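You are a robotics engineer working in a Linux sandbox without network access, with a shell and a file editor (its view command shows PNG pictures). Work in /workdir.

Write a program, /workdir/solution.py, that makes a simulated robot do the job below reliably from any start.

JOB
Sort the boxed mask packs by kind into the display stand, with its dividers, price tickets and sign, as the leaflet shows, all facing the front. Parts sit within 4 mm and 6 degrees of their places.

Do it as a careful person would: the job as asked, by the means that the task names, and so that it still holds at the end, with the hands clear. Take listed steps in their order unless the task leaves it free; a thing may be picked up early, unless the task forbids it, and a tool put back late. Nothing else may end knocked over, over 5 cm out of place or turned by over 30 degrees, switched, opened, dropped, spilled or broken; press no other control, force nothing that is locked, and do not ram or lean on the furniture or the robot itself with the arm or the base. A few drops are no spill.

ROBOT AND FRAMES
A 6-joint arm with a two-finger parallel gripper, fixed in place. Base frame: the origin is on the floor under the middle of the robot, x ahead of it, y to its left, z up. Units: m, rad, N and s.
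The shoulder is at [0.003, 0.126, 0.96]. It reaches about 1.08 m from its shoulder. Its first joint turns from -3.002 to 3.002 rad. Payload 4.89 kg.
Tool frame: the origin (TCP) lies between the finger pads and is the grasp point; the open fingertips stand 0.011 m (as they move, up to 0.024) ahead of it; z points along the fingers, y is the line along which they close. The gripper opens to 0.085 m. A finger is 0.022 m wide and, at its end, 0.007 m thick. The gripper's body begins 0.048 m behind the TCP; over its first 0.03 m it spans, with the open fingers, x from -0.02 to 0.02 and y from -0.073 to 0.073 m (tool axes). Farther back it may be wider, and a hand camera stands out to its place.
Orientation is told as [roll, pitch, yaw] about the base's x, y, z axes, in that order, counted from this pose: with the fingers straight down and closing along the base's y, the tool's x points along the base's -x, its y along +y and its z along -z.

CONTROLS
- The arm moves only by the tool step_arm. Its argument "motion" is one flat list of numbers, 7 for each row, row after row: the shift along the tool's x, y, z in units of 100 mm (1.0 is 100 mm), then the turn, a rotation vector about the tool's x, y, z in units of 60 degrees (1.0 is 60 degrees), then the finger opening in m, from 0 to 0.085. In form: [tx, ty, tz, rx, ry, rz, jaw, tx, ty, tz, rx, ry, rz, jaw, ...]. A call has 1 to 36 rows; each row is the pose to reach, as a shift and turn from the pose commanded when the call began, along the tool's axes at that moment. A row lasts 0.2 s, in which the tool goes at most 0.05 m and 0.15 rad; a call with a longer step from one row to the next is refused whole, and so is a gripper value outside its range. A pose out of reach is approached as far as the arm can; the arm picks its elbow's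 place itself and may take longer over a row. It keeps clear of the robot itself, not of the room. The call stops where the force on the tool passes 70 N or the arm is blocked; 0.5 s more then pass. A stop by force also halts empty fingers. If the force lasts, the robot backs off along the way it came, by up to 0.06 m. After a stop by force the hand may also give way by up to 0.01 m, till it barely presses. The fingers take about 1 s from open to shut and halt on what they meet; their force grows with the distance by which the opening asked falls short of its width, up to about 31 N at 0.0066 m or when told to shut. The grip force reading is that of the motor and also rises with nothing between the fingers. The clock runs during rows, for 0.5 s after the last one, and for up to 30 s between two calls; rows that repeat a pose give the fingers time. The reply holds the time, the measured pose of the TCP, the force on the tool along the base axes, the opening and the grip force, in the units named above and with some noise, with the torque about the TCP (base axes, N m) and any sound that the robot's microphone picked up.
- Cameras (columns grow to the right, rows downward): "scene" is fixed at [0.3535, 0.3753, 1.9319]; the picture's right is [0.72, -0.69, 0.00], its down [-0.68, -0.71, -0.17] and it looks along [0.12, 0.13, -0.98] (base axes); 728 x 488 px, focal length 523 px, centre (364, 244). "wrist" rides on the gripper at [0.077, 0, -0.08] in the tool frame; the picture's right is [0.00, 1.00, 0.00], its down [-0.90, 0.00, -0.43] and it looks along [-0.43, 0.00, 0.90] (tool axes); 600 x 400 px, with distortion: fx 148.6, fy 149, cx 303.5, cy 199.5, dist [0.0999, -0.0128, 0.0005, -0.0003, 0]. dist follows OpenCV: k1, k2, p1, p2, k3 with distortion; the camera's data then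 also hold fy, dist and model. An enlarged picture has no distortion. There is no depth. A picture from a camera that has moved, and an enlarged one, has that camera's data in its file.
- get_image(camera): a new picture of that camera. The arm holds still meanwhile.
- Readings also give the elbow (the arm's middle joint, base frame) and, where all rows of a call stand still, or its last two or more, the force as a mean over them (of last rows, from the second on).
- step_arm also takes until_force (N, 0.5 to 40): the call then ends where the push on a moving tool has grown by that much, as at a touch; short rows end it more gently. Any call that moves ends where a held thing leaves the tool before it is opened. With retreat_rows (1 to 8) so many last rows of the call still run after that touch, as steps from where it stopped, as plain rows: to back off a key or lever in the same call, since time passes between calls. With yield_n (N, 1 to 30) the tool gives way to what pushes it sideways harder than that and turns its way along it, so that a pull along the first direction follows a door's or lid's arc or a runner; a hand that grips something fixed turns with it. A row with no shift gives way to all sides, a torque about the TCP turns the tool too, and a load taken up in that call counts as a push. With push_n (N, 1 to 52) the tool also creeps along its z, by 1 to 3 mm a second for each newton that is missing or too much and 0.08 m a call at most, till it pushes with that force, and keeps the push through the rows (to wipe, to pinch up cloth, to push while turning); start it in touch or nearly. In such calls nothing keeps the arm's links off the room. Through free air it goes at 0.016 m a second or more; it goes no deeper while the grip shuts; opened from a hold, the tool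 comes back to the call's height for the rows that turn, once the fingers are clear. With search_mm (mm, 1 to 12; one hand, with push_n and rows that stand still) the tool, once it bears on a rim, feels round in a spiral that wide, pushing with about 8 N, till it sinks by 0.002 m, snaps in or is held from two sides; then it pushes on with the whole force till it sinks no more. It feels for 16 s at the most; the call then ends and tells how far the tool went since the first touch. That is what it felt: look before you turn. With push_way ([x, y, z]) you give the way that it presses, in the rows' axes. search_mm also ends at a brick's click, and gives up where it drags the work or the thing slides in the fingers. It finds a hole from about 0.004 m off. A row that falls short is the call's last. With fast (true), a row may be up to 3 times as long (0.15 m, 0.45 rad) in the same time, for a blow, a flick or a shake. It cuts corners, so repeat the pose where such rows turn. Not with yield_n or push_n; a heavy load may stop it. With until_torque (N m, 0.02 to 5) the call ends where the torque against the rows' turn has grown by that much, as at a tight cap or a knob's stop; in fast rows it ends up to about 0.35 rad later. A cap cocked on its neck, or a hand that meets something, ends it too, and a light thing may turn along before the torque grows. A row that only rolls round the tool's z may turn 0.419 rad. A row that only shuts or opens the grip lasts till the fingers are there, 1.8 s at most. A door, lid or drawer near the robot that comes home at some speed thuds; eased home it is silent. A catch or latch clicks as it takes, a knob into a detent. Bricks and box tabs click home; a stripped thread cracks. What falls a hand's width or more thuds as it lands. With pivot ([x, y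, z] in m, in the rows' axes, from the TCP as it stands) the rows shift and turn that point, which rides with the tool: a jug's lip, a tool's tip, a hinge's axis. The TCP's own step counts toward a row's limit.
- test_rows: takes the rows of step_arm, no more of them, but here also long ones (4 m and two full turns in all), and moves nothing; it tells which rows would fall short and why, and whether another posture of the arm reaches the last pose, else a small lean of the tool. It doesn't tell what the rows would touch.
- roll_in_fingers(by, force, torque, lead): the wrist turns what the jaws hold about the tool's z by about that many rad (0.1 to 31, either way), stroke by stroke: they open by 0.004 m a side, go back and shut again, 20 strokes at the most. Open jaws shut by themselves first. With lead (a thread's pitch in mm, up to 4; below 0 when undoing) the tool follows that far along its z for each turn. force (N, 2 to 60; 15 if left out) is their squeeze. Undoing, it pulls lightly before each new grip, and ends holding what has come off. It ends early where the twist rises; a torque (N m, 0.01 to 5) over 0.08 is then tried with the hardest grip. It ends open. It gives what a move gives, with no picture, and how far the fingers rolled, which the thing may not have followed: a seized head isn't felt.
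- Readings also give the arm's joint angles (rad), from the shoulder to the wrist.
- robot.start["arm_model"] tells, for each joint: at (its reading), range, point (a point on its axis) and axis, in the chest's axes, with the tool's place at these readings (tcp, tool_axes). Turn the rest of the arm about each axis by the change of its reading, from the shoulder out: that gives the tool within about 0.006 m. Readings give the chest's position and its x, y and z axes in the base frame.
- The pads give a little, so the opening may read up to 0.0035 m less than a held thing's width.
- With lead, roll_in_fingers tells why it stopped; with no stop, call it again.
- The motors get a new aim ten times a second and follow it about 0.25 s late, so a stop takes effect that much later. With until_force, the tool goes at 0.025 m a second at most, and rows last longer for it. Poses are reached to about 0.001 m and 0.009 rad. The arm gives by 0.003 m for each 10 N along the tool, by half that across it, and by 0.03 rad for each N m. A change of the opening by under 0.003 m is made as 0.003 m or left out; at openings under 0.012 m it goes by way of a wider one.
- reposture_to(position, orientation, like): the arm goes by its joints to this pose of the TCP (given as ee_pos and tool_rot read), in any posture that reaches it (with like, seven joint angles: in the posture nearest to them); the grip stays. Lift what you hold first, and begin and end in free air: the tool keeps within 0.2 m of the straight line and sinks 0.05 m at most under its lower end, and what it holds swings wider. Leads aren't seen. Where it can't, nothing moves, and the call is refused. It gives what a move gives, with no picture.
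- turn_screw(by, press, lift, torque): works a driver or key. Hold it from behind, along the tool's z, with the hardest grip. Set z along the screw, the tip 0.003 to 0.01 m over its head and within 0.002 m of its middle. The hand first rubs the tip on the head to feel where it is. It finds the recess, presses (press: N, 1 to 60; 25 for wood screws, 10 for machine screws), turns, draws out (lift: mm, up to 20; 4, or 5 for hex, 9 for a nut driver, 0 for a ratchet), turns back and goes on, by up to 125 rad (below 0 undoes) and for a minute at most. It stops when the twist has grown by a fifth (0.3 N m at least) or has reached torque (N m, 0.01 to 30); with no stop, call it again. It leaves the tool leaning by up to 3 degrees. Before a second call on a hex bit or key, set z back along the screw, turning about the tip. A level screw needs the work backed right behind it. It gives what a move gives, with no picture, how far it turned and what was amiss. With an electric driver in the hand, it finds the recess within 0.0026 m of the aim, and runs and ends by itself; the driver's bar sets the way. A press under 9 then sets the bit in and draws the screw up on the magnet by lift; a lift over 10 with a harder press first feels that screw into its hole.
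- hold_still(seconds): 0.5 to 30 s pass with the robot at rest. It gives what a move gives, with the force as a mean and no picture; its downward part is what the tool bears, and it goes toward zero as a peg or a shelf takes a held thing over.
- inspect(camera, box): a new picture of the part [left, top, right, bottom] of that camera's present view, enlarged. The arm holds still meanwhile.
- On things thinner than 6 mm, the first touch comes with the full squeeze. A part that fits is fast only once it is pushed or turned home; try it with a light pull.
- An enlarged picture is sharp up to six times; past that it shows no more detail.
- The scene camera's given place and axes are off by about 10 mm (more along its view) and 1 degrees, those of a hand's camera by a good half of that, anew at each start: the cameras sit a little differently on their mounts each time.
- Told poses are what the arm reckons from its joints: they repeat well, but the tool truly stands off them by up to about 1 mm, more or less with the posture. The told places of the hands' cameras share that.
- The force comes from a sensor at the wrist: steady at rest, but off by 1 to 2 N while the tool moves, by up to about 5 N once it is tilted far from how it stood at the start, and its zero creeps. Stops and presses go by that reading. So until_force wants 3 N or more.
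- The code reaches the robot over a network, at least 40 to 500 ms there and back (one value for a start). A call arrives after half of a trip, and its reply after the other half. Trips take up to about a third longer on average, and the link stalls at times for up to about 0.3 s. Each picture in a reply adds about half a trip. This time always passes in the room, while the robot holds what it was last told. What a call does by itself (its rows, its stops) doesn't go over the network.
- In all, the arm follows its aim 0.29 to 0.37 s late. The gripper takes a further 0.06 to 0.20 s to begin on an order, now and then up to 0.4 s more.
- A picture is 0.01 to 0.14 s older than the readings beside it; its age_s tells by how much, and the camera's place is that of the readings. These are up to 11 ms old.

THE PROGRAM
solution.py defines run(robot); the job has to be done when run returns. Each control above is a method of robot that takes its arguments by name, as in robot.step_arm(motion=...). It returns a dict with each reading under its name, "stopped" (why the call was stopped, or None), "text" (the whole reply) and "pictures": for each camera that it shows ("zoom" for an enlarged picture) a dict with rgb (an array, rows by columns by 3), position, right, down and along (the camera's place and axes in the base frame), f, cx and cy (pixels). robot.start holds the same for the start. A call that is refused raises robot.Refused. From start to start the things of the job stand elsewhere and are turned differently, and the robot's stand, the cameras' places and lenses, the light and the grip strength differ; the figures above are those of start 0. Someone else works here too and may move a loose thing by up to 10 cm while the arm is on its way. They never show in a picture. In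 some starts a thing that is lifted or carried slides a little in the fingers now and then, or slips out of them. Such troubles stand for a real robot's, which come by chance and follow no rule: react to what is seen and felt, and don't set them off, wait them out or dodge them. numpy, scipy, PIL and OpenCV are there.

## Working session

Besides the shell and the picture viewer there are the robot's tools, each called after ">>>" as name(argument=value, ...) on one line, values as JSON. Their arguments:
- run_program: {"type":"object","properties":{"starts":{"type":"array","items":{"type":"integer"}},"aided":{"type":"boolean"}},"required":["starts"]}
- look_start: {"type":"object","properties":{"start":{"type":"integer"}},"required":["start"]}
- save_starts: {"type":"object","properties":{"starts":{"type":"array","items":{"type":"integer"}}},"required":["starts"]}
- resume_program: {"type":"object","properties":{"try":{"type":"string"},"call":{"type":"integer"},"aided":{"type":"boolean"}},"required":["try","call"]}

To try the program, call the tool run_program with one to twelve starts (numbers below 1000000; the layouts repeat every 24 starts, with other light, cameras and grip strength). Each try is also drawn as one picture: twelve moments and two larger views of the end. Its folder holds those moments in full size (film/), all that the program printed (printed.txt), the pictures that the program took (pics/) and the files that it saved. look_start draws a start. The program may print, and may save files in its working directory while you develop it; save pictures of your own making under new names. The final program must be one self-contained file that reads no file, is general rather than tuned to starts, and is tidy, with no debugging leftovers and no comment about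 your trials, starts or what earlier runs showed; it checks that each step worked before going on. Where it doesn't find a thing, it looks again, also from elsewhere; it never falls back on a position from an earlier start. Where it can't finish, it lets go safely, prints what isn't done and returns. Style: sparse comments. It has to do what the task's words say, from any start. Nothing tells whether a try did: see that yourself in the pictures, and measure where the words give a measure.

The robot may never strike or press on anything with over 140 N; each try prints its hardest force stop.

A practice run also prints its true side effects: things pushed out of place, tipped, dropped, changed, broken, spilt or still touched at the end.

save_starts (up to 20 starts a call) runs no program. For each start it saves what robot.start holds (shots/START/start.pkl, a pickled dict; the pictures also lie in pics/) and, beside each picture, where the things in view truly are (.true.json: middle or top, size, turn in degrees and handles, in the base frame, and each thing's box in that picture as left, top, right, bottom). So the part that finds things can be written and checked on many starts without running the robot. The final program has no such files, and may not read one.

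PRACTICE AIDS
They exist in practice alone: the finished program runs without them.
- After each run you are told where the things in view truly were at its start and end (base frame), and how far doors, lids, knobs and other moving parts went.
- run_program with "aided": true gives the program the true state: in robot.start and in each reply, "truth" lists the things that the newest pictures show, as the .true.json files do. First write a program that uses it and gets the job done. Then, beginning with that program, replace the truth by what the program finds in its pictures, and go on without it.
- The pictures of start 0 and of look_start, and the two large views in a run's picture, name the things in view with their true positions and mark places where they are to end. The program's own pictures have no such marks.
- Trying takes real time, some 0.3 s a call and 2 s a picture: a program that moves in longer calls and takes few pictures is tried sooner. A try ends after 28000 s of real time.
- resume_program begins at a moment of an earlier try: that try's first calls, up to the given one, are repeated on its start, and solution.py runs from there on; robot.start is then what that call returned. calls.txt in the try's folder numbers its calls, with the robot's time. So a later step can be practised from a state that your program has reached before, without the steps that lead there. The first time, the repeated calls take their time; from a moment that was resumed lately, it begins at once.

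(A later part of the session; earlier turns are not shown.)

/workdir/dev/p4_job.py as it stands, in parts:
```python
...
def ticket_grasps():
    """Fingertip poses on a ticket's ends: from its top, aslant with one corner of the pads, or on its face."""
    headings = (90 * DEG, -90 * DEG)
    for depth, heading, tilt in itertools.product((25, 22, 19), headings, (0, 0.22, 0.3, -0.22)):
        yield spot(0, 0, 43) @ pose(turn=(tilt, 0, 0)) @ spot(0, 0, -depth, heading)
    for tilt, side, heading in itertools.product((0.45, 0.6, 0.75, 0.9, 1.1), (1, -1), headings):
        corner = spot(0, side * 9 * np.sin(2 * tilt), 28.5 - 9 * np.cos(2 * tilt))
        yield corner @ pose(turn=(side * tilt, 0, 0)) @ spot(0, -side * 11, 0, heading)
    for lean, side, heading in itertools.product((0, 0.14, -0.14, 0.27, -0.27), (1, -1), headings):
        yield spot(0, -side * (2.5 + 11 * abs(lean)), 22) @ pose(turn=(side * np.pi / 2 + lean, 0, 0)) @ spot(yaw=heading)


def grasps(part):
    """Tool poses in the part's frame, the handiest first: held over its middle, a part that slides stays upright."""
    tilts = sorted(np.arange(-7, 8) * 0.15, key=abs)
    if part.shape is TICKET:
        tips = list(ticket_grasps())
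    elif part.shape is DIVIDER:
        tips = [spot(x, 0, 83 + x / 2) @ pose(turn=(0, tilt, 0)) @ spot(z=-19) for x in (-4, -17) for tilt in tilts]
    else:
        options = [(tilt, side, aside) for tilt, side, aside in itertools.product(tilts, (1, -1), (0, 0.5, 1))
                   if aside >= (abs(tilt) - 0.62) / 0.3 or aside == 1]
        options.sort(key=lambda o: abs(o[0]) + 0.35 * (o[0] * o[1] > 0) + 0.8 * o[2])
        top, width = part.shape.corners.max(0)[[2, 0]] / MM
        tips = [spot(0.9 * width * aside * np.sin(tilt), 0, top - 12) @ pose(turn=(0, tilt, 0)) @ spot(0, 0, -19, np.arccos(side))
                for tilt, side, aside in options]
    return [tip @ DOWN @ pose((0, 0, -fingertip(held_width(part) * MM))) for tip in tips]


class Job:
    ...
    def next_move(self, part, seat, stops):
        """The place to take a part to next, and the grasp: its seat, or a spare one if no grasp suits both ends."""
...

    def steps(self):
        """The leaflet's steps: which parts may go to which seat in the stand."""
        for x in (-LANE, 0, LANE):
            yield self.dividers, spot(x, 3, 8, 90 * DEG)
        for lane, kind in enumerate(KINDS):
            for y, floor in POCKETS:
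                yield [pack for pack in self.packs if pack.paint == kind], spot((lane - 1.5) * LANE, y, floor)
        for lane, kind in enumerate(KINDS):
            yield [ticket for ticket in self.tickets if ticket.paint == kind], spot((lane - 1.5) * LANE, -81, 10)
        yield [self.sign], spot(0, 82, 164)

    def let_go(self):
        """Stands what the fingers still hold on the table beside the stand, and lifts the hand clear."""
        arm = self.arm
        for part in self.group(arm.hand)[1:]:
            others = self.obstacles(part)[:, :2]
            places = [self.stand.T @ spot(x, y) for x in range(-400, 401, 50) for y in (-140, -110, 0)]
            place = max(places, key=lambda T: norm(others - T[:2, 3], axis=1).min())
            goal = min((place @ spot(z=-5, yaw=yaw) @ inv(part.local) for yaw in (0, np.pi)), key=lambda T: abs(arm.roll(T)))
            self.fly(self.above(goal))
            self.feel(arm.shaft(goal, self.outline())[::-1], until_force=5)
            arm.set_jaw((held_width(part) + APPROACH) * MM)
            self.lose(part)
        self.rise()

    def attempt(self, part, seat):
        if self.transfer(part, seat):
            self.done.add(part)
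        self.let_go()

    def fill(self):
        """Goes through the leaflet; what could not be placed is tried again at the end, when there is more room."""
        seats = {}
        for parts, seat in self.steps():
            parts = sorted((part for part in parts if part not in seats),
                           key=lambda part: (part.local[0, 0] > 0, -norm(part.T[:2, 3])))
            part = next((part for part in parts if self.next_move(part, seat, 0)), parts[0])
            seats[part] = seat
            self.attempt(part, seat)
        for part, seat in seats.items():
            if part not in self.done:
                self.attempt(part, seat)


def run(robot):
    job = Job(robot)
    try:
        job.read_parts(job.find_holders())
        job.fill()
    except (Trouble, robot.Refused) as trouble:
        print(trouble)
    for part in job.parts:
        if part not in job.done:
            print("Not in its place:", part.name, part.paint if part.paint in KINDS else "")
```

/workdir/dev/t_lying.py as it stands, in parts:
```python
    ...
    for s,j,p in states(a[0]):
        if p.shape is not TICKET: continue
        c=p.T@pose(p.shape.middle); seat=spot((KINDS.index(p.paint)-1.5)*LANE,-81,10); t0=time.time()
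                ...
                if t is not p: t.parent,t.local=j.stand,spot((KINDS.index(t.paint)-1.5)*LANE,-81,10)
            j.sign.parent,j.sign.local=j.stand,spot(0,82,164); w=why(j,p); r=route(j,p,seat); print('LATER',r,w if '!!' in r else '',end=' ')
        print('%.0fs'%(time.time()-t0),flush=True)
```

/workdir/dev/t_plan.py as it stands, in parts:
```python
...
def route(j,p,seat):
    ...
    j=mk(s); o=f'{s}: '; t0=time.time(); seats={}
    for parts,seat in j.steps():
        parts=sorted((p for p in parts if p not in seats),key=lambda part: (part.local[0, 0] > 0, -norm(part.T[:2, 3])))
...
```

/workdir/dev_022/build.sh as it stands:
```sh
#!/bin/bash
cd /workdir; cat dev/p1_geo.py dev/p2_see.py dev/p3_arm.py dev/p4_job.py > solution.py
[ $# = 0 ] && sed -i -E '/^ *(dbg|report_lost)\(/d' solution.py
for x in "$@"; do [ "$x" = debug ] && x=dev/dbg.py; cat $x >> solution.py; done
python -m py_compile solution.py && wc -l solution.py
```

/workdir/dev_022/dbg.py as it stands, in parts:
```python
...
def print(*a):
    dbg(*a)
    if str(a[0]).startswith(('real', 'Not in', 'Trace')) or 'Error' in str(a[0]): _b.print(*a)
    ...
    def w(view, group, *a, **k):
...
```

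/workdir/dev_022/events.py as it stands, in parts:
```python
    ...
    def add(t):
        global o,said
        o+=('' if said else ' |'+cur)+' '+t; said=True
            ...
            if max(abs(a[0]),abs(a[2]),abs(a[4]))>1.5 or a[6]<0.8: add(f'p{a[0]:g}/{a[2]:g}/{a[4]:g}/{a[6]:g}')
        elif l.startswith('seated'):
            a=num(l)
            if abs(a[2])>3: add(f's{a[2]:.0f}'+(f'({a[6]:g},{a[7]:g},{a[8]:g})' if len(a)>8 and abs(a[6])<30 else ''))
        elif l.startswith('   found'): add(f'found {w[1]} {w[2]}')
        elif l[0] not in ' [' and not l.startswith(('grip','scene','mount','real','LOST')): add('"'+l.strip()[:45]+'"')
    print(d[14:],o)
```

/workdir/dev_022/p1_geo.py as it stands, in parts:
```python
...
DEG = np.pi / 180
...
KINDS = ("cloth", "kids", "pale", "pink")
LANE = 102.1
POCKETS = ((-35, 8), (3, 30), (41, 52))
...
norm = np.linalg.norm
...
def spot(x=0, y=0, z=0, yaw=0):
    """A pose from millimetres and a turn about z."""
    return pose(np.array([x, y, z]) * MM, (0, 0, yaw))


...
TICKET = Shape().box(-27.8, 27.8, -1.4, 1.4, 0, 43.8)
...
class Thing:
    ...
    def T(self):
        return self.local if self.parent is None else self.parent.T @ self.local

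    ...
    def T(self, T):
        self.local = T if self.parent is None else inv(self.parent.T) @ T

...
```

```bash
cd /workdir; python - <<'E'
p='/workdir/dev/p4_job.py'; s=open(p).read()
s=s.replace('''        if part.shape is TICKET:
            slots += [(self.rack, spot(x, 0, 7)) for x in (-135, 135)]
''','')
s=s.replace('''    for lean, side, heading in itertools.product((0, 0.14, -0.14, 0.27, -0.27), (1, -1), headings):
        yield spot(0, -side * (2.5 + 11 * abs(lean)), 22) @''','''    faces = [(22, lean) for lean in (0, 0.14, -0.14, 0.27, -0.27)] + [(z, 0) for z in (31, 13, 39, 5)]
    for (z, lean), side, heading in itertools.product(faces, (1, -1), headings):
        yield spot(0, -side * (2.5 + 11 * abs(lean)), z) @''')
open(p,'w').write(s)
p='/workdir/dev/t_lying.py'; s=open(p).read()
s=s.replace("            j.sign.parent,j.sign.local=","            r=route(j,p,seat); print('MID',r,end=' '); p.parent,p.local=None,L0\n            j.sign.parent,j.sign.local=")
s=s.replace("        if p.shape is not TICKET: continue","        if p.shape is not TICKET or a[1:] and str(s) not in a: continue")
open(p,'w').write(s)
E
(python dev/t_lying.py 022 34 38 48 > tmp/p1.txt & python dev/t_lying.py 022 39 41 > tmp/p2.txt; wait); cat tmp/p1.txt tmp/p2.txt
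```

```text
34 cloth rack [-181.  119.    5.] r 0.77 slope 10 !! MID F-90d41>t>B-43d28>r>F13d25 LATER F-90d41>t>B-43d28>r>F13d25  40s
34 pale rack [13. 14. 20.] r 0.63 slope 48 !! MID !! LATER !! {'span': 36, 'roll': 22, 'table': 13, 'finger-4': 7, 'finger-2': 1, 'palm-22': 1} 41s
38 cloth rack [-109.  109.    1.] r 0.69 slope 0 !! MID B-82d38>t>B-34d27>r>F13d25 LATER B-90d41>t>B-34d27>r>F13d25  37s
48 cloth rack [ 47. -17.  37.] r 0.68 slope 40 !! MID !! LATER !! {'table': 15, 'span': 38, 'finger-7': 1, 'roll': 2, 'finger-6': 1, 'finger-3': 5, 'finger-2': 4, 'finger0': 10, 'finger-1': 4} 29s
48 kids rack [-233.  -27.    1.] r 0.75 slope 0 F-75d36>t>B-43d28>r>F13d25 7s
48 pale rack [266. -67.   1.] r 0.65 slope 0 F-90d41>t>B-34d27>r>F13d25 9s
48 pink rack [-93. -70.   2.] r 0.65 slope 3 F-90d41>t>B-34d27>r>F13d25 9s
39 cloth rack [  90. -100.    1.] r 0.55 slope 0 !! MID F-90d41>t>F-52d29>r>F13d25 LATER F-90d41>t>F-52d29>r>F13d25  33s
39 kids rack [38. 86.  1.] r 0.74 slope 0 !! MID !! LATER !! {'table': 37, 'roll': 3, 'span': 22, 'finger-4': 6, 'finger-5': 12} 34s
41 cloth rack [ 46. -64.  10.] r 0.58 slope 24 !! MID F-90d41>t>F-52d29>r>F13d25 LATER F-90d41>t>F-52d29>r>F13d25  40s
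41 kids rack [-133.   52.    3.] r 0.75 slope 5 B-90d24>t>B-43d28>r>F13d19 8s
```

```bash
cd /workdir; python - <<'E'
p='/workdir/dev/p4_job.py'; s=open(p).read()
a=s.index('    def steps(self):'); b=s.index('    def let_go(self):')
s=s[:a]+'''    def steps(self):
        """The leaflet's steps, each a list of seats in the stand with the parts that may go there."""
        lanes = [((lane - 1.5) * LANE, kind) for lane, kind in enumerate(KINDS)]
        yield [(spot(x, 3, 8, 90 * DEG), self.dividers) for x in (-LANE, 0, LANE)]
        for x, kind in lanes:
            yield [(spot(x, y, floor), [pack for pack in self.packs if pack.paint == kind]) for y, floor in POCKETS]
        yield [(spot(x, -81, 10), [ticket for ticket in self.tickets if ticket.paint == kind]) for x, kind in lanes]
        yield [(spot(0, 82, 164), [self.sign])]

'''+s[b:]
a=s.index('    def fill(self):'); b=s.index('def run(robot)')
s=s[:a]+'''    def fill(self, step):
        """Does one step; a part that could not be placed is tried again when the others are out of its way."""
        seats = {}
        for seat, parts in step:
            parts = sorted((part for part in parts if part not in seats),
                           key=lambda part: (part.local[0, 0] > 0, -norm(part.T[:2, 3])))
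            part = next((part for part in parts if self.next_move(part, seat, 0)), parts[0])
            seats[part] = seat
            self.attempt(part, seat)
        for part, seat in seats.items():
            if part not in self.done:
                self.attempt(part, seat)


'''+s[b:]
s=s.replace("        job.fill()\n","        for step in job.steps():\n            job.fill(step)\n")
open(p,'w').write(s)
p='/workdir/dev/t_plan.py'; s=open(p).read()
s=s.replace("for parts,seat in j.steps():","for seat,parts in sum(j.steps(),[]):")
open(p,'w').write(s)
p='/workdir/dev/tick.py'; s=open(p).read()
s=s.replace("        if l.startswith('seated'):","        if l.startswith('   probe'): o+=f' probe{num(l)}'\n        if l.startswith('seated'):")
open(p,'w').write(s)
p='/workdir/dev/events.py'; s=open(p).read()
s=s.replace("        elif l.startswith('   found')","        elif l.startswith('   probe'): add('P'+w[2])\n        elif l.startswith('   found')")
s=s.replace("""add('"'+l.strip()[:45]+'"')""","""add('"'+re.sub(r'\\b(a|the|is|to|be|of|there|in|its|on|out) ','',l.strip())[:36]+'"')""")
open(p,'w').write(s)
E
python dev/t_plan.py 0 17; dev/build.sh debug
```

```text
0: p3L-1 p5L3@18 p1R3@18 p4R2 p8R2 tF13d25 tF13d25 tF13d25 tF13d25 sR3/8  5s
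17: p5R5@29 p1R1 p3L-1>t>R3 p4L3 p8R1 tF13d25 tF13d19 tF13d22 tF13d25 sR3  7s
1515 solution.py
```

>>> run_program(starts=[72,70,65,63,68,61,71,51,57,66], aided=true)

```text
start 72: the program ran to its end; ended at 820 s after 396 calls; force stops 0; side effects: none; picture: runs/023_start72/film.png
truly, at the start (base frame, m): mask display stand middle [0.536, 0.712, 0.835], turned -44.0 degrees; lane divider middle [0.324, 0.654, 0.803], turned -134.0 degrees; lane divider middle [0.41, 0.57, 0.803], turned -134.0 degrees; lane divider middle [0.496, 0.486, 0.803], turned -134.0 degrees; black price ticket middle [0.415, 0.512, 0.769], turned -44.0 degrees; green price ticket middle [0.287, 0.638, 0.769], turned -44.0 degrees; white price ticket middle [0.48, 0.449, 0.769], turned -44.0 degrees; pink price ticket middle [0.351, 0.575, 0.769], turned -44.0 degrees; mask sign middle [0.437, 0.598, 0.791], turned -44.0 degrees; boxed kids mask pack middle [0.142, 0.817, 0.811], turned -53.0 degrees; boxed cloth mask pack middle [0.177, 0.842, 0.811], turned -53.0 degrees; boxed pale mask pack middle [0.211, 0.868, 0.811], turned -53.0 degrees; boxed cloth mask pack middle [0.246, 0.894, 0.811], turned 127.0 degrees; boxed kids mask pack middle [0.28, 0.919, 0.811], turned -53.0 degrees; boxed cloth mask pack middle [0.315, 0.945, 0.811], turned -53.0 degrees; boxed pink mask pack middle [0.629, 0.35, 0.811], turned -51.0 degrees
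truly, at the end (base frame, m): mask display stand middle [0.536, 0.712, 0.835], turned -44.0 degrees; lane divider middle [0.466, 0.785, 0.804], turned -44.0 degrees; lane divider middle [0.538, 0.714, 0.804], turned -44.0 degrees; lane divider middle [0.612, 0.642, 0.804], turned -44.0 degrees; black price ticket middle [0.369, 0.76, 0.772], turned -44.0 degrees; green price ticket middle [0.443, 0.689, 0.772], turned -44.0 degrees; white price ticket middle [0.516, 0.618, 0.772], turned -44.0 degrees; pink price ticket middle [0.59, 0.547, 0.772], turned -44.0 degrees; mask sign middle [0.593, 0.77, 0.947], turned -44.0 degrees; boxed kids mask pack middle [0.501, 0.748, 0.837], turned -44.0 degrees; boxed cloth mask pack middle [0.454, 0.846, 0.859], turned -44.0 degrees; boxed pale mask pack middle [0.575, 0.678, 0.837], turned -44.0 degrees; boxed cloth mask pack middle [0.4, 0.792, 0.815], turned -44.0 degrees; boxed kids mask pack middle [0.475, 0.722, 0.815], turned -44.0 degrees; boxed cloth mask pack middle [0.427, 0.82, 0.837], turned -44.0 degrees; boxed pink mask pack middle [0.675, 0.633, 0.859], turned -44.0 degrees
real 1304s cpu 40s calls 396 views 127 robot time 820.4

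start 70: the program ran to its end; ended at 996 s after 429 calls; force stops 0; side effects: none; picture: runs/023_start70/film.png
truly, at the start (base frame, m): mask display stand middle [0.583, 0.662, 0.835], turned -46.0 degrees; lane divider middle [0.346, 0.606, 0.803], turned -131.0 degrees; lane divider middle [0.436, 0.527, 0.803], turned -131.0 degrees; lane divider middle [0.527, 0.448, 0.803], turned -131.0 degrees; black price ticket middle [0.445, 0.469, 0.769], turned -41.0 degrees; green price ticket middle [0.31, 0.587, 0.769], turned -41.0 degrees; white price ticket middle [0.513, 0.41, 0.769], turned -41.0 degrees; pink price ticket middle [0.378, 0.528, 0.769], turned -41.0 degrees; mask sign middle [0.461, 0.556, 0.791], turned -41.0 degrees; boxed kids mask pack middle [0.211, 0.737, 0.811], turned -43.0 degrees; boxed cloth mask pack middle [0.24, 0.769, 0.811], turned -43.0 degrees; boxed pale mask pack middle [0.27, 0.8, 0.811], turned -43.0 degrees; boxed cloth mask pack middle [0.3, 0.831, 0.811], turned 137.0 degrees; boxed kids mask pack middle [0.329, 0.862, 0.811], turned -43.0 degrees; boxed cloth mask pack middle [0.359, 0.893, 0.811], turned -43.0 degrees; boxed pink mask pack middle [0.645, 0.328, 0.811], turned -50.0 degrees
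truly, at the end (base frame, m): mask display stand middle [0.583, 0.662, 0.835], turned -46.0 degrees; lane divider middle [0.514, 0.736, 0.804], turned -46.0 degrees; lane divider middle [0.656, 0.591, 0.804], turned -46.0 degrees; lane divider middle [0.585, 0.663, 0.804], turned -46.0 degrees; black price ticket middle [0.418, 0.715, 0.772], turned -46.0 degrees; green price ticket middle [0.489, 0.642, 0.772], turned -46.0 degrees; white price ticket middle [0.56, 0.569, 0.772], turned -46.0 degrees; pink price ticket middle [0.631, 0.495, 0.772], turned -46.0 degrees; mask sign middle [0.641, 0.719, 0.947], turned -46.0 degrees; boxed kids mask pack middle [0.578, 0.726, 0.859], turned -46.0 degrees; boxed cloth mask pack middle [0.506, 0.8, 0.859], turned -46.0 degrees; boxed pale mask pack middle [0.647, 0.652, 0.859], turned -46.0 degrees; boxed cloth mask pack middle [0.45, 0.746, 0.815], turned -46.0 degrees; boxed kids mask pack middle [0.522, 0.673, 0.815], turned -46.0 degrees; boxed cloth mask pack middle [0.479, 0.774, 0.837], turned -46.0 degrees; boxed pink mask pack middle [0.719, 0.579, 0.859], turned -46.0 degrees
real 1457s cpu 46s calls 429 views 143 robot time 996.0

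start 65: the program ran to its end; ended at 893 s after 441 calls; force stops 0; side effects: none; picture: runs/023_start65/film.png
truly, at the start (base frame, m): mask display stand middle [0.441, 0.755, 0.835], turned -50.0 degrees; lane divider middle [0.198, 0.674, 0.803], turned -134.0 degrees; lane divider middle [0.284, 0.59, 0.803], turned -134.0 degrees; lane divider middle [0.371, 0.507, 0.803], turned -134.0 degrees; black price ticket middle [0.29, 0.532, 0.769], turned -44.0 degrees; green price ticket middle [0.161, 0.657, 0.769], turned -44.0 degrees; white price ticket middle [0.355, 0.469, 0.769], turned -44.0 degrees; pink price ticket middle [0.225, 0.594, 0.769], turned -44.0 degrees; mask sign middle [0.311, 0.618, 0.791], turned -44.0 degrees; boxed kids mask pack middle [0.076, 0.818, 0.811], turned -38.0 degrees; boxed cloth mask pack middle [0.103, 0.852, 0.811], turned -38.0 degrees; boxed pale mask pack middle [0.129, 0.885, 0.811], turned -38.0 degrees; boxed cloth mask pack middle [0.156, 0.919, 0.811], turned 142.0 degrees; boxed kids mask pack middle [0.183, 0.953, 0.811], turned -38.0 degrees; boxed cloth mask pack middle [0.209, 0.986, 0.811], turned -38.0 degrees; boxed pink mask pack middle [0.5, 0.406, 0.811], turned -56.0 degrees
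truly, at the end (base frame, m): mask display stand middle [0.441, 0.755, 0.835], turned -50.0 degrees; lane divider middle [0.377, 0.834, 0.804], turned -50.0 degrees; lane divider middle [0.443, 0.756, 0.804], turned -50.0 degrees; lane divider middle [0.51, 0.679, 0.804], turned -50.0 degrees; black price ticket middle [0.281, 0.818, 0.772], turned -50.0 degrees; green price ticket middle [0.347, 0.741, 0.772], turned -50.0 degrees; white price ticket middle [0.413, 0.663, 0.772], turned -49.0 degrees; pink price ticket middle [0.479, 0.585, 0.772], turned -50.0 degrees; mask sign middle [0.505, 0.808, 0.947], turned -50.0 degrees; boxed kids mask pack middle [0.411, 0.796, 0.837], turned -49.0 degrees; boxed cloth mask pack middle [0.346, 0.874, 0.837], turned -49.0 degrees; boxed pale mask pack middle [0.477, 0.718, 0.837], turned -50.0 degrees; boxed cloth mask pack middle [0.375, 0.897, 0.859], turned -50.0 degrees; boxed kids mask pack middle [0.381, 0.771, 0.815], turned -50.0 degrees; boxed cloth mask pack middle [0.316, 0.848, 0.815], turned -49.0 degrees; boxed pink mask pack middle [0.573, 0.665, 0.859], turned -49.0 degrees
real 1363s cpu 45s calls 441 views 145 robot time 892.5

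start 63: the program ran to its end; ended at 791 s after 416 calls; force stops 0; side effects: none; picture: runs/023_start63/film.png
truly, at the start (base frame, m): mask display stand middle [0.488, 0.725, 0.835], turned -48.0 degrees; lane divider middle [0.251, 0.654, 0.803], turned -134.0 degrees; lane divider middle [0.338, 0.571, 0.803], turned -134.0 degrees; lane divider middle [0.425, 0.488, 0.803], turned -134.0 degrees; black price ticket middle [0.344, 0.512, 0.769], turned -44.0 degrees; green price ticket middle [0.214, 0.637, 0.769], turned -44.0 degrees; white price ticket middle [0.409, 0.45, 0.769], turned -44.0 degrees; pink price ticket middle [0.279, 0.574, 0.769], turned -44.0 degrees; mask sign middle [0.364, 0.598, 0.791], turned -44.0 degrees; boxed kids mask pack middle [0.097, 0.777, 0.811], turned -35.0 degrees; boxed cloth mask pack middle [0.122, 0.812, 0.811], turned -35.0 degrees; boxed pale mask pack middle [0.147, 0.847, 0.811], turned -35.0 degrees; boxed cloth mask pack middle [0.172, 0.882, 0.811], turned 145.0 degrees; boxed kids mask pack middle [0.196, 0.917, 0.811], turned -35.0 degrees; boxed cloth mask pack middle [0.221, 0.952, 0.811], turned -35.0 degrees; boxed pink mask pack middle [0.574, 0.336, 0.811], turned -37.0 degrees
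truly, at the end (base frame, m): mask display stand middle [0.488, 0.725, 0.835], turned -48.0 degrees; lane divider middle [0.422, 0.804, 0.804], turned -49.0 degrees; lane divider middle [0.49, 0.727, 0.804], turned -48.0 degrees; black price ticket middle [0.326, 0.788, 0.772], turned -48.0 degrees; green price ticket middle [0.393, 0.711, 0.772], turned -48.0 degrees; white price ticket middle [0.46, 0.633, 0.772], turned -48.0 degrees; pink price ticket middle [0.528, 0.557, 0.772], turned -48.0 degrees; mask sign middle [0.549, 0.78, 0.947], turned -48.0 degrees; boxed kids mask pack middle [0.456, 0.766, 0.837], turned -48.0 degrees; boxed cloth mask pack middle [0.417, 0.867, 0.859], turned -48.0 degrees; boxed pale mask pack middle [0.525, 0.689, 0.837], turned -48.0 degrees; boxed cloth mask pack middle [0.358, 0.817, 0.815], turned -48.0 degrees; boxed kids mask pack middle [0.427, 0.74, 0.815], turned -48.0 degrees; boxed cloth mask pack middle [0.389, 0.841, 0.837], turned -48.0 degrees; boxed pale mask pack middle [0.495, 0.663, 0.815], turned -48.0 degrees; boxed kids mask pack middle [0.485, 0.791, 0.859], turned -48.0 degrees
real 1263s cpu 39s calls 416 views 135 robot time 791.4

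start 68: the program ran to its end; ended at 916 s after 395 calls; force stops 0; side effects: none; picture: runs/023_start68/film.png
truly, at the start (base frame, m): mask display stand middle [0.509, 0.684, 0.835], turned -46.0 degrees; lane divider middle [0.311, 0.643, 0.803], turned -135.0 degrees; lane divider middle [0.396, 0.559, 0.803], turned -135.0 degrees; lane divider middle [0.481, 0.474, 0.803], turned -135.0 degrees; black price ticket middle [0.401, 0.5, 0.769], turned -45.0 degrees; green price ticket middle [0.274, 0.627, 0.769], turned -45.0 degrees; white price ticket middle [0.465, 0.436, 0.769], turned -45.0 degrees; pink price ticket middle [0.337, 0.564, 0.769], turned -45.0 degrees; mask sign middle [0.423, 0.585, 0.791], turned -45.0 degrees; boxed kids mask pack middle [0.144, 0.821, 0.811], turned -50.0 degrees; boxed cloth mask pack middle [0.177, 0.849, 0.811], turned -50.0 degrees; boxed pale mask pack middle [0.209, 0.877, 0.811], turned -50.0 degrees; boxed cloth mask pack middle [0.242, 0.905, 0.811], turned 130.0 degrees; boxed kids mask pack middle [0.275, 0.933, 0.811], turned -50.0 degrees; boxed cloth mask pack middle [0.307, 0.961, 0.811], turned -50.0 degrees; boxed pink mask pack middle [0.649, 0.317, 0.811], turned -39.0 degrees
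truly, at the end (base frame, m): mask display stand middle [0.509, 0.684, 0.835], turned -46.0 degrees; lane divider middle [0.44, 0.76, 0.804], turned -46.0 degrees; lane divider middle [0.511, 0.686, 0.804], turned -46.0 degrees; lane divider middle [0.583, 0.615, 0.804], turned -46.0 degrees; black price ticket middle [0.342, 0.736, 0.772], turned -46.0 degrees; green price ticket middle [0.415, 0.664, 0.772], turned -46.0 degrees; white price ticket middle [0.486, 0.592, 0.772], turned -46.0 degrees; pink price ticket middle [0.558, 0.518, 0.772], turned -46.0 degrees; mask sign middle [0.568, 0.741, 0.947], turned -45.0 degrees; boxed kids mask pack middle [0.474, 0.722, 0.837], turned -46.0 degrees; boxed cloth mask pack middle [0.43, 0.823, 0.859], turned -45.0 degrees; boxed pale mask pack middle [0.547, 0.65, 0.837], turned -45.0 degrees; boxed cloth mask pack middle [0.376, 0.77, 0.815], turned -46.0 degrees; boxed kids mask pack middle [0.449, 0.697, 0.815], turned -45.0 degrees; boxed cloth mask pack middle [0.405, 0.796, 0.837], turned -46.0 degrees; boxed pink mask pack middle [0.645, 0.603, 0.859], turned -45.0 degrees
real 1329s cpu 40s calls 395 views 127 robot time 915.9

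start 61: the program ran to its end; ended at 941 s after 397 calls; force stops 0; side effects: none; picture: runs/023_start61/film.png
truly, at the start (base frame, m): mask display stand middle [0.463, 0.689, 0.835], turned -48.0 degrees; lane divider middle [0.247, 0.648, 0.803], turned -136.0 degrees; lane divider middle [0.331, 0.563, 0.803], turned -136.0 degrees; lane divider middle [0.415, 0.477, 0.803], turned -136.0 degrees; black price ticket middle [0.335, 0.504, 0.769], turned -46.0 degrees; green price ticket middle [0.21, 0.632, 0.769], turned -46.0 degrees; white price ticket middle [0.398, 0.44, 0.769], turned -46.0 degrees; pink price ticket middle [0.273, 0.568, 0.769], turned -46.0 degrees; mask sign middle [0.358, 0.589, 0.791], turned -46.0 degrees; boxed kids mask pack middle [0.095, 0.788, 0.811], turned -41.0 degrees; boxed cloth mask pack middle [0.124, 0.82, 0.811], turned -41.0 degrees; boxed pale mask pack middle [0.152, 0.853, 0.811], turned -41.0 degrees; boxed cloth mask pack middle [0.18, 0.885, 0.811], turned 139.0 degrees; boxed kids mask pack middle [0.209, 0.917, 0.811], turned -41.0 degrees; boxed cloth mask pack middle [0.237, 0.949, 0.811], turned -41.0 degrees; boxed pink mask pack middle [0.562, 0.337, 0.811], turned -39.0 degrees
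truly, at the end (base frame, m): mask display stand middle [0.463, 0.689, 0.835], turned -48.0 degrees; lane divider middle [0.396, 0.766, 0.804], turned -48.0 degrees; lane divider middle [0.465, 0.69, 0.804], turned -48.0 degrees; lane divider middle [0.534, 0.616, 0.804], turned -47.0 degrees; black price ticket middle [0.299, 0.747, 0.772], turned -48.0 degrees; green price ticket middle [0.368, 0.672, 0.772], turned -48.0 degrees; white price ticket middle [0.437, 0.597, 0.772], turned -48.0 degrees; pink price ticket middle [0.506, 0.52, 0.772], turned -47.0 degrees; mask sign middle [0.523, 0.744, 0.947], turned -47.0 degrees; boxed kids mask pack middle [0.431, 0.727, 0.837], turned -48.0 degrees; boxed cloth mask pack middle [0.391, 0.829, 0.859], turned -48.0 degrees; boxed pale mask pack middle [0.5, 0.652, 0.837], turned -48.0 degrees; boxed cloth mask pack middle [0.335, 0.779, 0.815], turned -48.0 degrees; boxed kids mask pack middle [0.402, 0.702, 0.815], turned -48.0 degrees; boxed cloth mask pack middle [0.36, 0.804, 0.837], turned -48.0 degrees; boxed pink mask pack middle [0.595, 0.603, 0.859], turned -48.0 degrees
real 1391s cpu 38s calls 397 views 127 robot time 941.2

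start 71: the program ran to its end; ended at 1069 s after 437 calls; force stops 0; side effects: none; picture: runs/023_start71/film.png
truly, at the start (base frame, m): mask display stand middle [0.442, 0.546, 0.835], turned -44.0 degrees; lane divider middle [0.24, 0.502, 0.803], turned -135.0 degrees; lane divider middle [0.325, 0.417, 0.803], turned -135.0 degrees; lane divider middle [0.41, 0.332, 0.803], turned -135.0 degrees; black price ticket middle [0.33, 0.359, 0.769], turned -45.0 degrees; green price ticket middle [0.203, 0.486, 0.769], turned -45.0 degrees; white price ticket middle [0.394, 0.295, 0.769], turned -45.0 degrees; pink price ticket middle [0.267, 0.422, 0.769], turned -45.0 degrees; mask sign middle [0.352, 0.444, 0.791], turned -45.0 degrees; boxed kids mask pack middle [0.087, 0.684, 0.811], turned -60.0 degrees; boxed cloth mask pack middle [0.124, 0.706, 0.811], turned -60.0 degrees; boxed pale mask pack middle [0.161, 0.727, 0.811], turned -60.0 degrees; boxed cloth mask pack middle [0.198, 0.749, 0.811], turned 120.0 degrees; boxed kids mask pack middle [0.236, 0.77, 0.811], turned -60.0 degrees; boxed cloth mask pack middle [0.273, 0.792, 0.811], turned -60.0 degrees; boxed pink mask pack middle [0.542, 0.209, 0.811], turned -41.0 degrees
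truly, at the end (base frame, m): mask display stand middle [0.442, 0.546, 0.835], turned -44.0 degrees; lane divider middle [0.37, 0.619, 0.804], turned -44.0 degrees; lane divider middle [0.443, 0.548, 0.804], turned -44.0 degrees; lane divider middle [0.518, 0.478, 0.804], turned -44.0 degrees; black price ticket middle [0.276, 0.593, 0.772], turned -44.0 degrees; green price ticket middle [0.35, 0.523, 0.772], turned -44.0 degrees; white price ticket middle [0.422, 0.452, 0.772], turned -44.0 degrees; pink price ticket middle [0.497, 0.381, 0.772], turned -44.0 degrees; mask sign middle [0.392, 0.78, 0.746], turned 123.0 degrees; boxed kids mask pack middle [0.408, 0.584, 0.837], turned -44.0 degrees; boxed cloth mask pack middle [0.362, 0.682, 0.859], turned -44.0 degrees; boxed pale mask pack middle [0.482, 0.513, 0.837], turned -44.0 degrees; boxed cloth mask pack middle [0.308, 0.627, 0.815], turned -44.0 degrees; boxed kids mask pack middle [0.38, 0.555, 0.815], turned -44.0 degrees; boxed cloth mask pack middle [0.335, 0.654, 0.837], turned -44.0 degrees; boxed pink mask pack middle [0.582, 0.469, 0.859], turned -44.0 degrees
Not in its place: sign 
real 1693s cpu 230s calls 437 views 145 robot time 1069.3

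start 51: the program ran to its end; ended at 867 s after 408 calls; force stops 0; side effects: none; picture: runs/023_start51/film.png
truly, at the start (base frame, m): mask display stand middle [0.528, 0.602, 0.835], turned -42.0 degrees; lane divider middle [0.297, 0.562, 0.803], turned -135.0 degrees; lane divider middle [0.381, 0.476, 0.803], turned -135.0 degrees; lane divider middle [0.466, 0.391, 0.803], turned -135.0 degrees; black price ticket middle [0.386, 0.418, 0.769], turned -45.0 degrees; green price ticket middle [0.259, 0.546, 0.769], turned -45.0 degrees; white price ticket middle [0.449, 0.354, 0.769], turned -45.0 degrees; pink price ticket middle [0.323, 0.482, 0.769], turned -45.0 degrees; mask sign middle [0.408, 0.503, 0.791], turned -45.0 degrees; boxed kids mask pack middle [0.195, 0.713, 0.811], turned -38.0 degrees; boxed cloth mask pack middle [0.222, 0.747, 0.811], turned -38.0 degrees; boxed pale mask pack middle [0.249, 0.78, 0.811], turned -38.0 degrees; boxed cloth mask pack middle [0.276, 0.814, 0.811], turned 142.0 degrees; boxed kids mask pack middle [0.302, 0.848, 0.811], turned -38.0 degrees; boxed cloth mask pack middle [0.329, 0.881, 0.811], turned -38.0 degrees; boxed pink mask pack middle [0.62, 0.29, 0.811], turned -51.0 degrees
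truly, at the end (base frame, m): mask display stand middle [0.528, 0.602, 0.835], turned -42.0 degrees; lane divider middle [0.454, 0.672, 0.804], turned -42.0 degrees; lane divider middle [0.53, 0.604, 0.804], turned -42.0 degrees; lane divider middle [0.606, 0.536, 0.804], turned -42.0 degrees; black price ticket middle [0.36, 0.643, 0.772], turned -42.0 degrees; green price ticket middle [0.436, 0.576, 0.772], turned -42.0 degrees; white price ticket middle [0.512, 0.507, 0.772], turned -42.0 degrees; pink price ticket middle [0.59, 0.441, 0.772], turned -42.0 degrees; mask sign middle [0.582, 0.663, 0.947], turned -42.0 degrees; boxed kids mask pack middle [0.517, 0.666, 0.859], turned -42.0 degrees; boxed cloth mask pack middle [0.442, 0.734, 0.859], turned -42.0 degrees; boxed pale mask pack middle [0.594, 0.599, 0.859], turned -42.0 degrees; boxed cloth mask pack middle [0.391, 0.678, 0.815], turned -42.0 degrees; boxed kids mask pack middle [0.468, 0.61, 0.815], turned -42.0 degrees; boxed cloth mask pack middle [0.416, 0.706, 0.837], turned -42.0 degrees; boxed pink mask pack middle [0.671, 0.53, 0.859], turned -42.0 degrees
real 1350s cpu 54s calls 408 views 131 robot time 867.1

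start 57: the program ran to its end; ended at 824 s after 435 calls; force stops 0; side effects: none; picture: runs/023_start57/film.png
truly, at the start (base frame, m): mask display stand middle [0.451, 0.678, 0.835], turned -42.0 degrees; lane divider middle [0.231, 0.629, 0.803], turned -134.0 degrees; lane divider middle [0.317, 0.545, 0.803], turned -134.0 degrees; lane divider middle [0.403, 0.461, 0.803], turned -134.0 degrees; black price ticket middle [0.323, 0.486, 0.769], turned -44.0 degrees; green price ticket middle [0.194, 0.612, 0.769], turned -44.0 degrees; white price ticket middle [0.387, 0.424, 0.769], turned -44.0 degrees; pink price ticket middle [0.258, 0.549, 0.769], turned -44.0 degrees; mask sign middle [0.343, 0.572, 0.791], turned -44.0 degrees; boxed kids mask pack middle [0.132, 0.778, 0.811], turned -45.0 degrees; boxed cloth mask pack middle [0.163, 0.809, 0.811], turned -45.0 degrees; boxed pale mask pack middle [0.193, 0.839, 0.811], turned -45.0 degrees; boxed cloth mask pack middle [0.223, 0.87, 0.811], turned 135.0 degrees; boxed kids mask pack middle [0.254, 0.9, 0.811], turned -45.0 degrees; boxed cloth mask pack middle [0.284, 0.931, 0.811], turned -45.0 degrees; boxed pink mask pack middle [0.576, 0.344, 0.811], turned -36.0 degrees
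truly, at the end (base frame, m): mask display stand middle [0.451, 0.678, 0.835], turned -42.0 degrees; lane divider middle [0.377, 0.749, 0.804], turned -43.0 degrees; lane divider middle [0.453, 0.68, 0.804], turned -43.0 degrees; lane divider middle [0.529, 0.612, 0.804], turned -43.0 degrees; black price ticket middle [0.283, 0.722, 0.772], turned -42.0 degrees; green price ticket middle [0.358, 0.653, 0.772], turned -42.0 degrees; white price ticket middle [0.433, 0.585, 0.772], turned -43.0 degrees; pink price ticket middle [0.509, 0.516, 0.772], turned -43.0 degrees; mask sign middle [0.506, 0.738, 0.947], turned -44.0 degrees; boxed kids mask pack middle [0.415, 0.715, 0.837], turned -44.0 degrees; boxed cloth mask pack middle [0.366, 0.812, 0.859], turned -43.0 degrees; boxed pale mask pack middle [0.491, 0.646, 0.837], turned -44.0 degrees; boxed cloth mask pack middle [0.314, 0.756, 0.815], turned -43.0 degrees; boxed kids mask pack middle [0.39, 0.686, 0.815], turned -44.0 degrees; boxed cloth mask pack middle [0.34, 0.783, 0.837], turned -44.0 degrees; boxed pink mask pack middle [0.592, 0.605, 0.859], turned -44.0 degrees
real 1333s cpu 38s calls 435 views 143 robot time 823.8

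start 66: the program ran to its end; ended at 918 s after 397 calls; force stops 0; side effects: none; picture: runs/023_start66/film.png
truly, at the start (base frame, m): mask display stand middle [0.505, 0.664, 0.835], turned -46.0 degrees; lane divider middle [0.271, 0.607, 0.803], turned -130.0 degrees; lane divider middle [0.362, 0.53, 0.803], turned -130.0 degrees; lane divider middle [0.454, 0.452, 0.803], turned -130.0 degrees; black price ticket middle [0.372, 0.472, 0.769], turned -40.0 degrees; green price ticket middle [0.235, 0.588, 0.769], turned -40.0 degrees; white price ticket middle [0.441, 0.413, 0.769], turned -40.0 degrees; pink price ticket middle [0.304, 0.53, 0.769], turned -40.0 degrees; mask sign middle [0.387, 0.559, 0.791], turned -40.0 degrees; boxed kids mask pack middle [0.114, 0.77, 0.811], turned -43.0 degrees; boxed cloth mask pack middle [0.143, 0.802, 0.811], turned -43.0 degrees; boxed pale mask pack middle [0.172, 0.834, 0.811], turned -43.0 degrees; boxed cloth mask pack middle [0.201, 0.865, 0.811], turned 137.0 degrees; boxed kids mask pack middle [0.23, 0.897, 0.811], turned -43.0 degrees; boxed cloth mask pack middle [0.26, 0.929, 0.811], turned -43.0 degrees; boxed pink mask pack middle [0.595, 0.327, 0.811], turned -47.0 degrees
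truly, at the end (base frame, m): mask display stand middle [0.505, 0.664, 0.835], turned -46.0 degrees; lane divider middle [0.436, 0.739, 0.804], turned -45.0 degrees; lane divider middle [0.507, 0.665, 0.804], turned -45.0 degrees; lane divider middle [0.579, 0.593, 0.804], turned -45.0 degrees; black price ticket middle [0.34, 0.717, 0.772], turned -46.0 degrees; green price ticket middle [0.412, 0.643, 0.772], turned -46.0 degrees; white price ticket middle [0.483, 0.571, 0.772], turned -46.0 degrees; pink price ticket middle [0.555, 0.498, 0.772], turned -46.0 degrees; mask sign middle [0.564, 0.721, 0.947], turned -46.0 degrees; boxed kids mask pack middle [0.472, 0.702, 0.837], turned -46.0 degrees; boxed cloth mask pack middle [0.428, 0.802, 0.859], turned -45.0 degrees; boxed pale mask pack middle [0.543, 0.629, 0.837], turned -45.0 degrees; boxed cloth mask pack middle [0.373, 0.749, 0.815], turned -45.0 degrees; boxed kids mask pack middle [0.444, 0.677, 0.815], turned -46.0 degrees; boxed cloth mask pack middle [0.401, 0.777, 0.837], turned -46.0 degrees; boxed pink mask pack middle [0.643, 0.584, 0.859], turned -45.0 degrees
real 1344s cpu 38s calls 397 views 127 robot time 917.5
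```

```bash
cd /workdir; ls; ls runs | tail -30; wc -l dev/p*.py solution.py
```

```text
__pycache__
dev
dev_021
dev_022
dev_ctx5
pics
runs
shots
solution.py
start0
tmp
020_start24
020_start31
020_start44
020_start45
021_start26
021_start27
021_start28
021_start29
021_start30
021_start32
021_start33
021_start45
022_start34
022_start35
022_start37
022_start38
022_start39
022_start41
022_start46
022_start48
023_start51
023_start57
023_start61
023_start63
023_start65
023_start66
023_start68
023_start70
023_start71
023_start72
   241 dev/p1_geo.py
   468 dev/p2_see.py
   159 dev/p3_arm.py
   567 dev/p4_job.py
    10 dev/pics.py
  1515 solution.py
  2960 total
```

```bash
cd /workdir; python dev/events.py 023 71 2>&1 | tail -60
```

```text
023_start71  |paccl s7(-0.9,0.3,-7.8) |pacpi g5.5/0.2/3.5 |sigsi g13.6/22.1/3.1 s9(9.3,0.3,17.9) "sign not where it was put" found 0.24 stand "sign not seen" found 0.23 stand "sign not seen" found 0.33 stand "sign not seen" found 0.24 stand "sign not seen" found 0.27 stand "sign not seen" found 0.28 stand "sign not seen" "Not place: sign"
```

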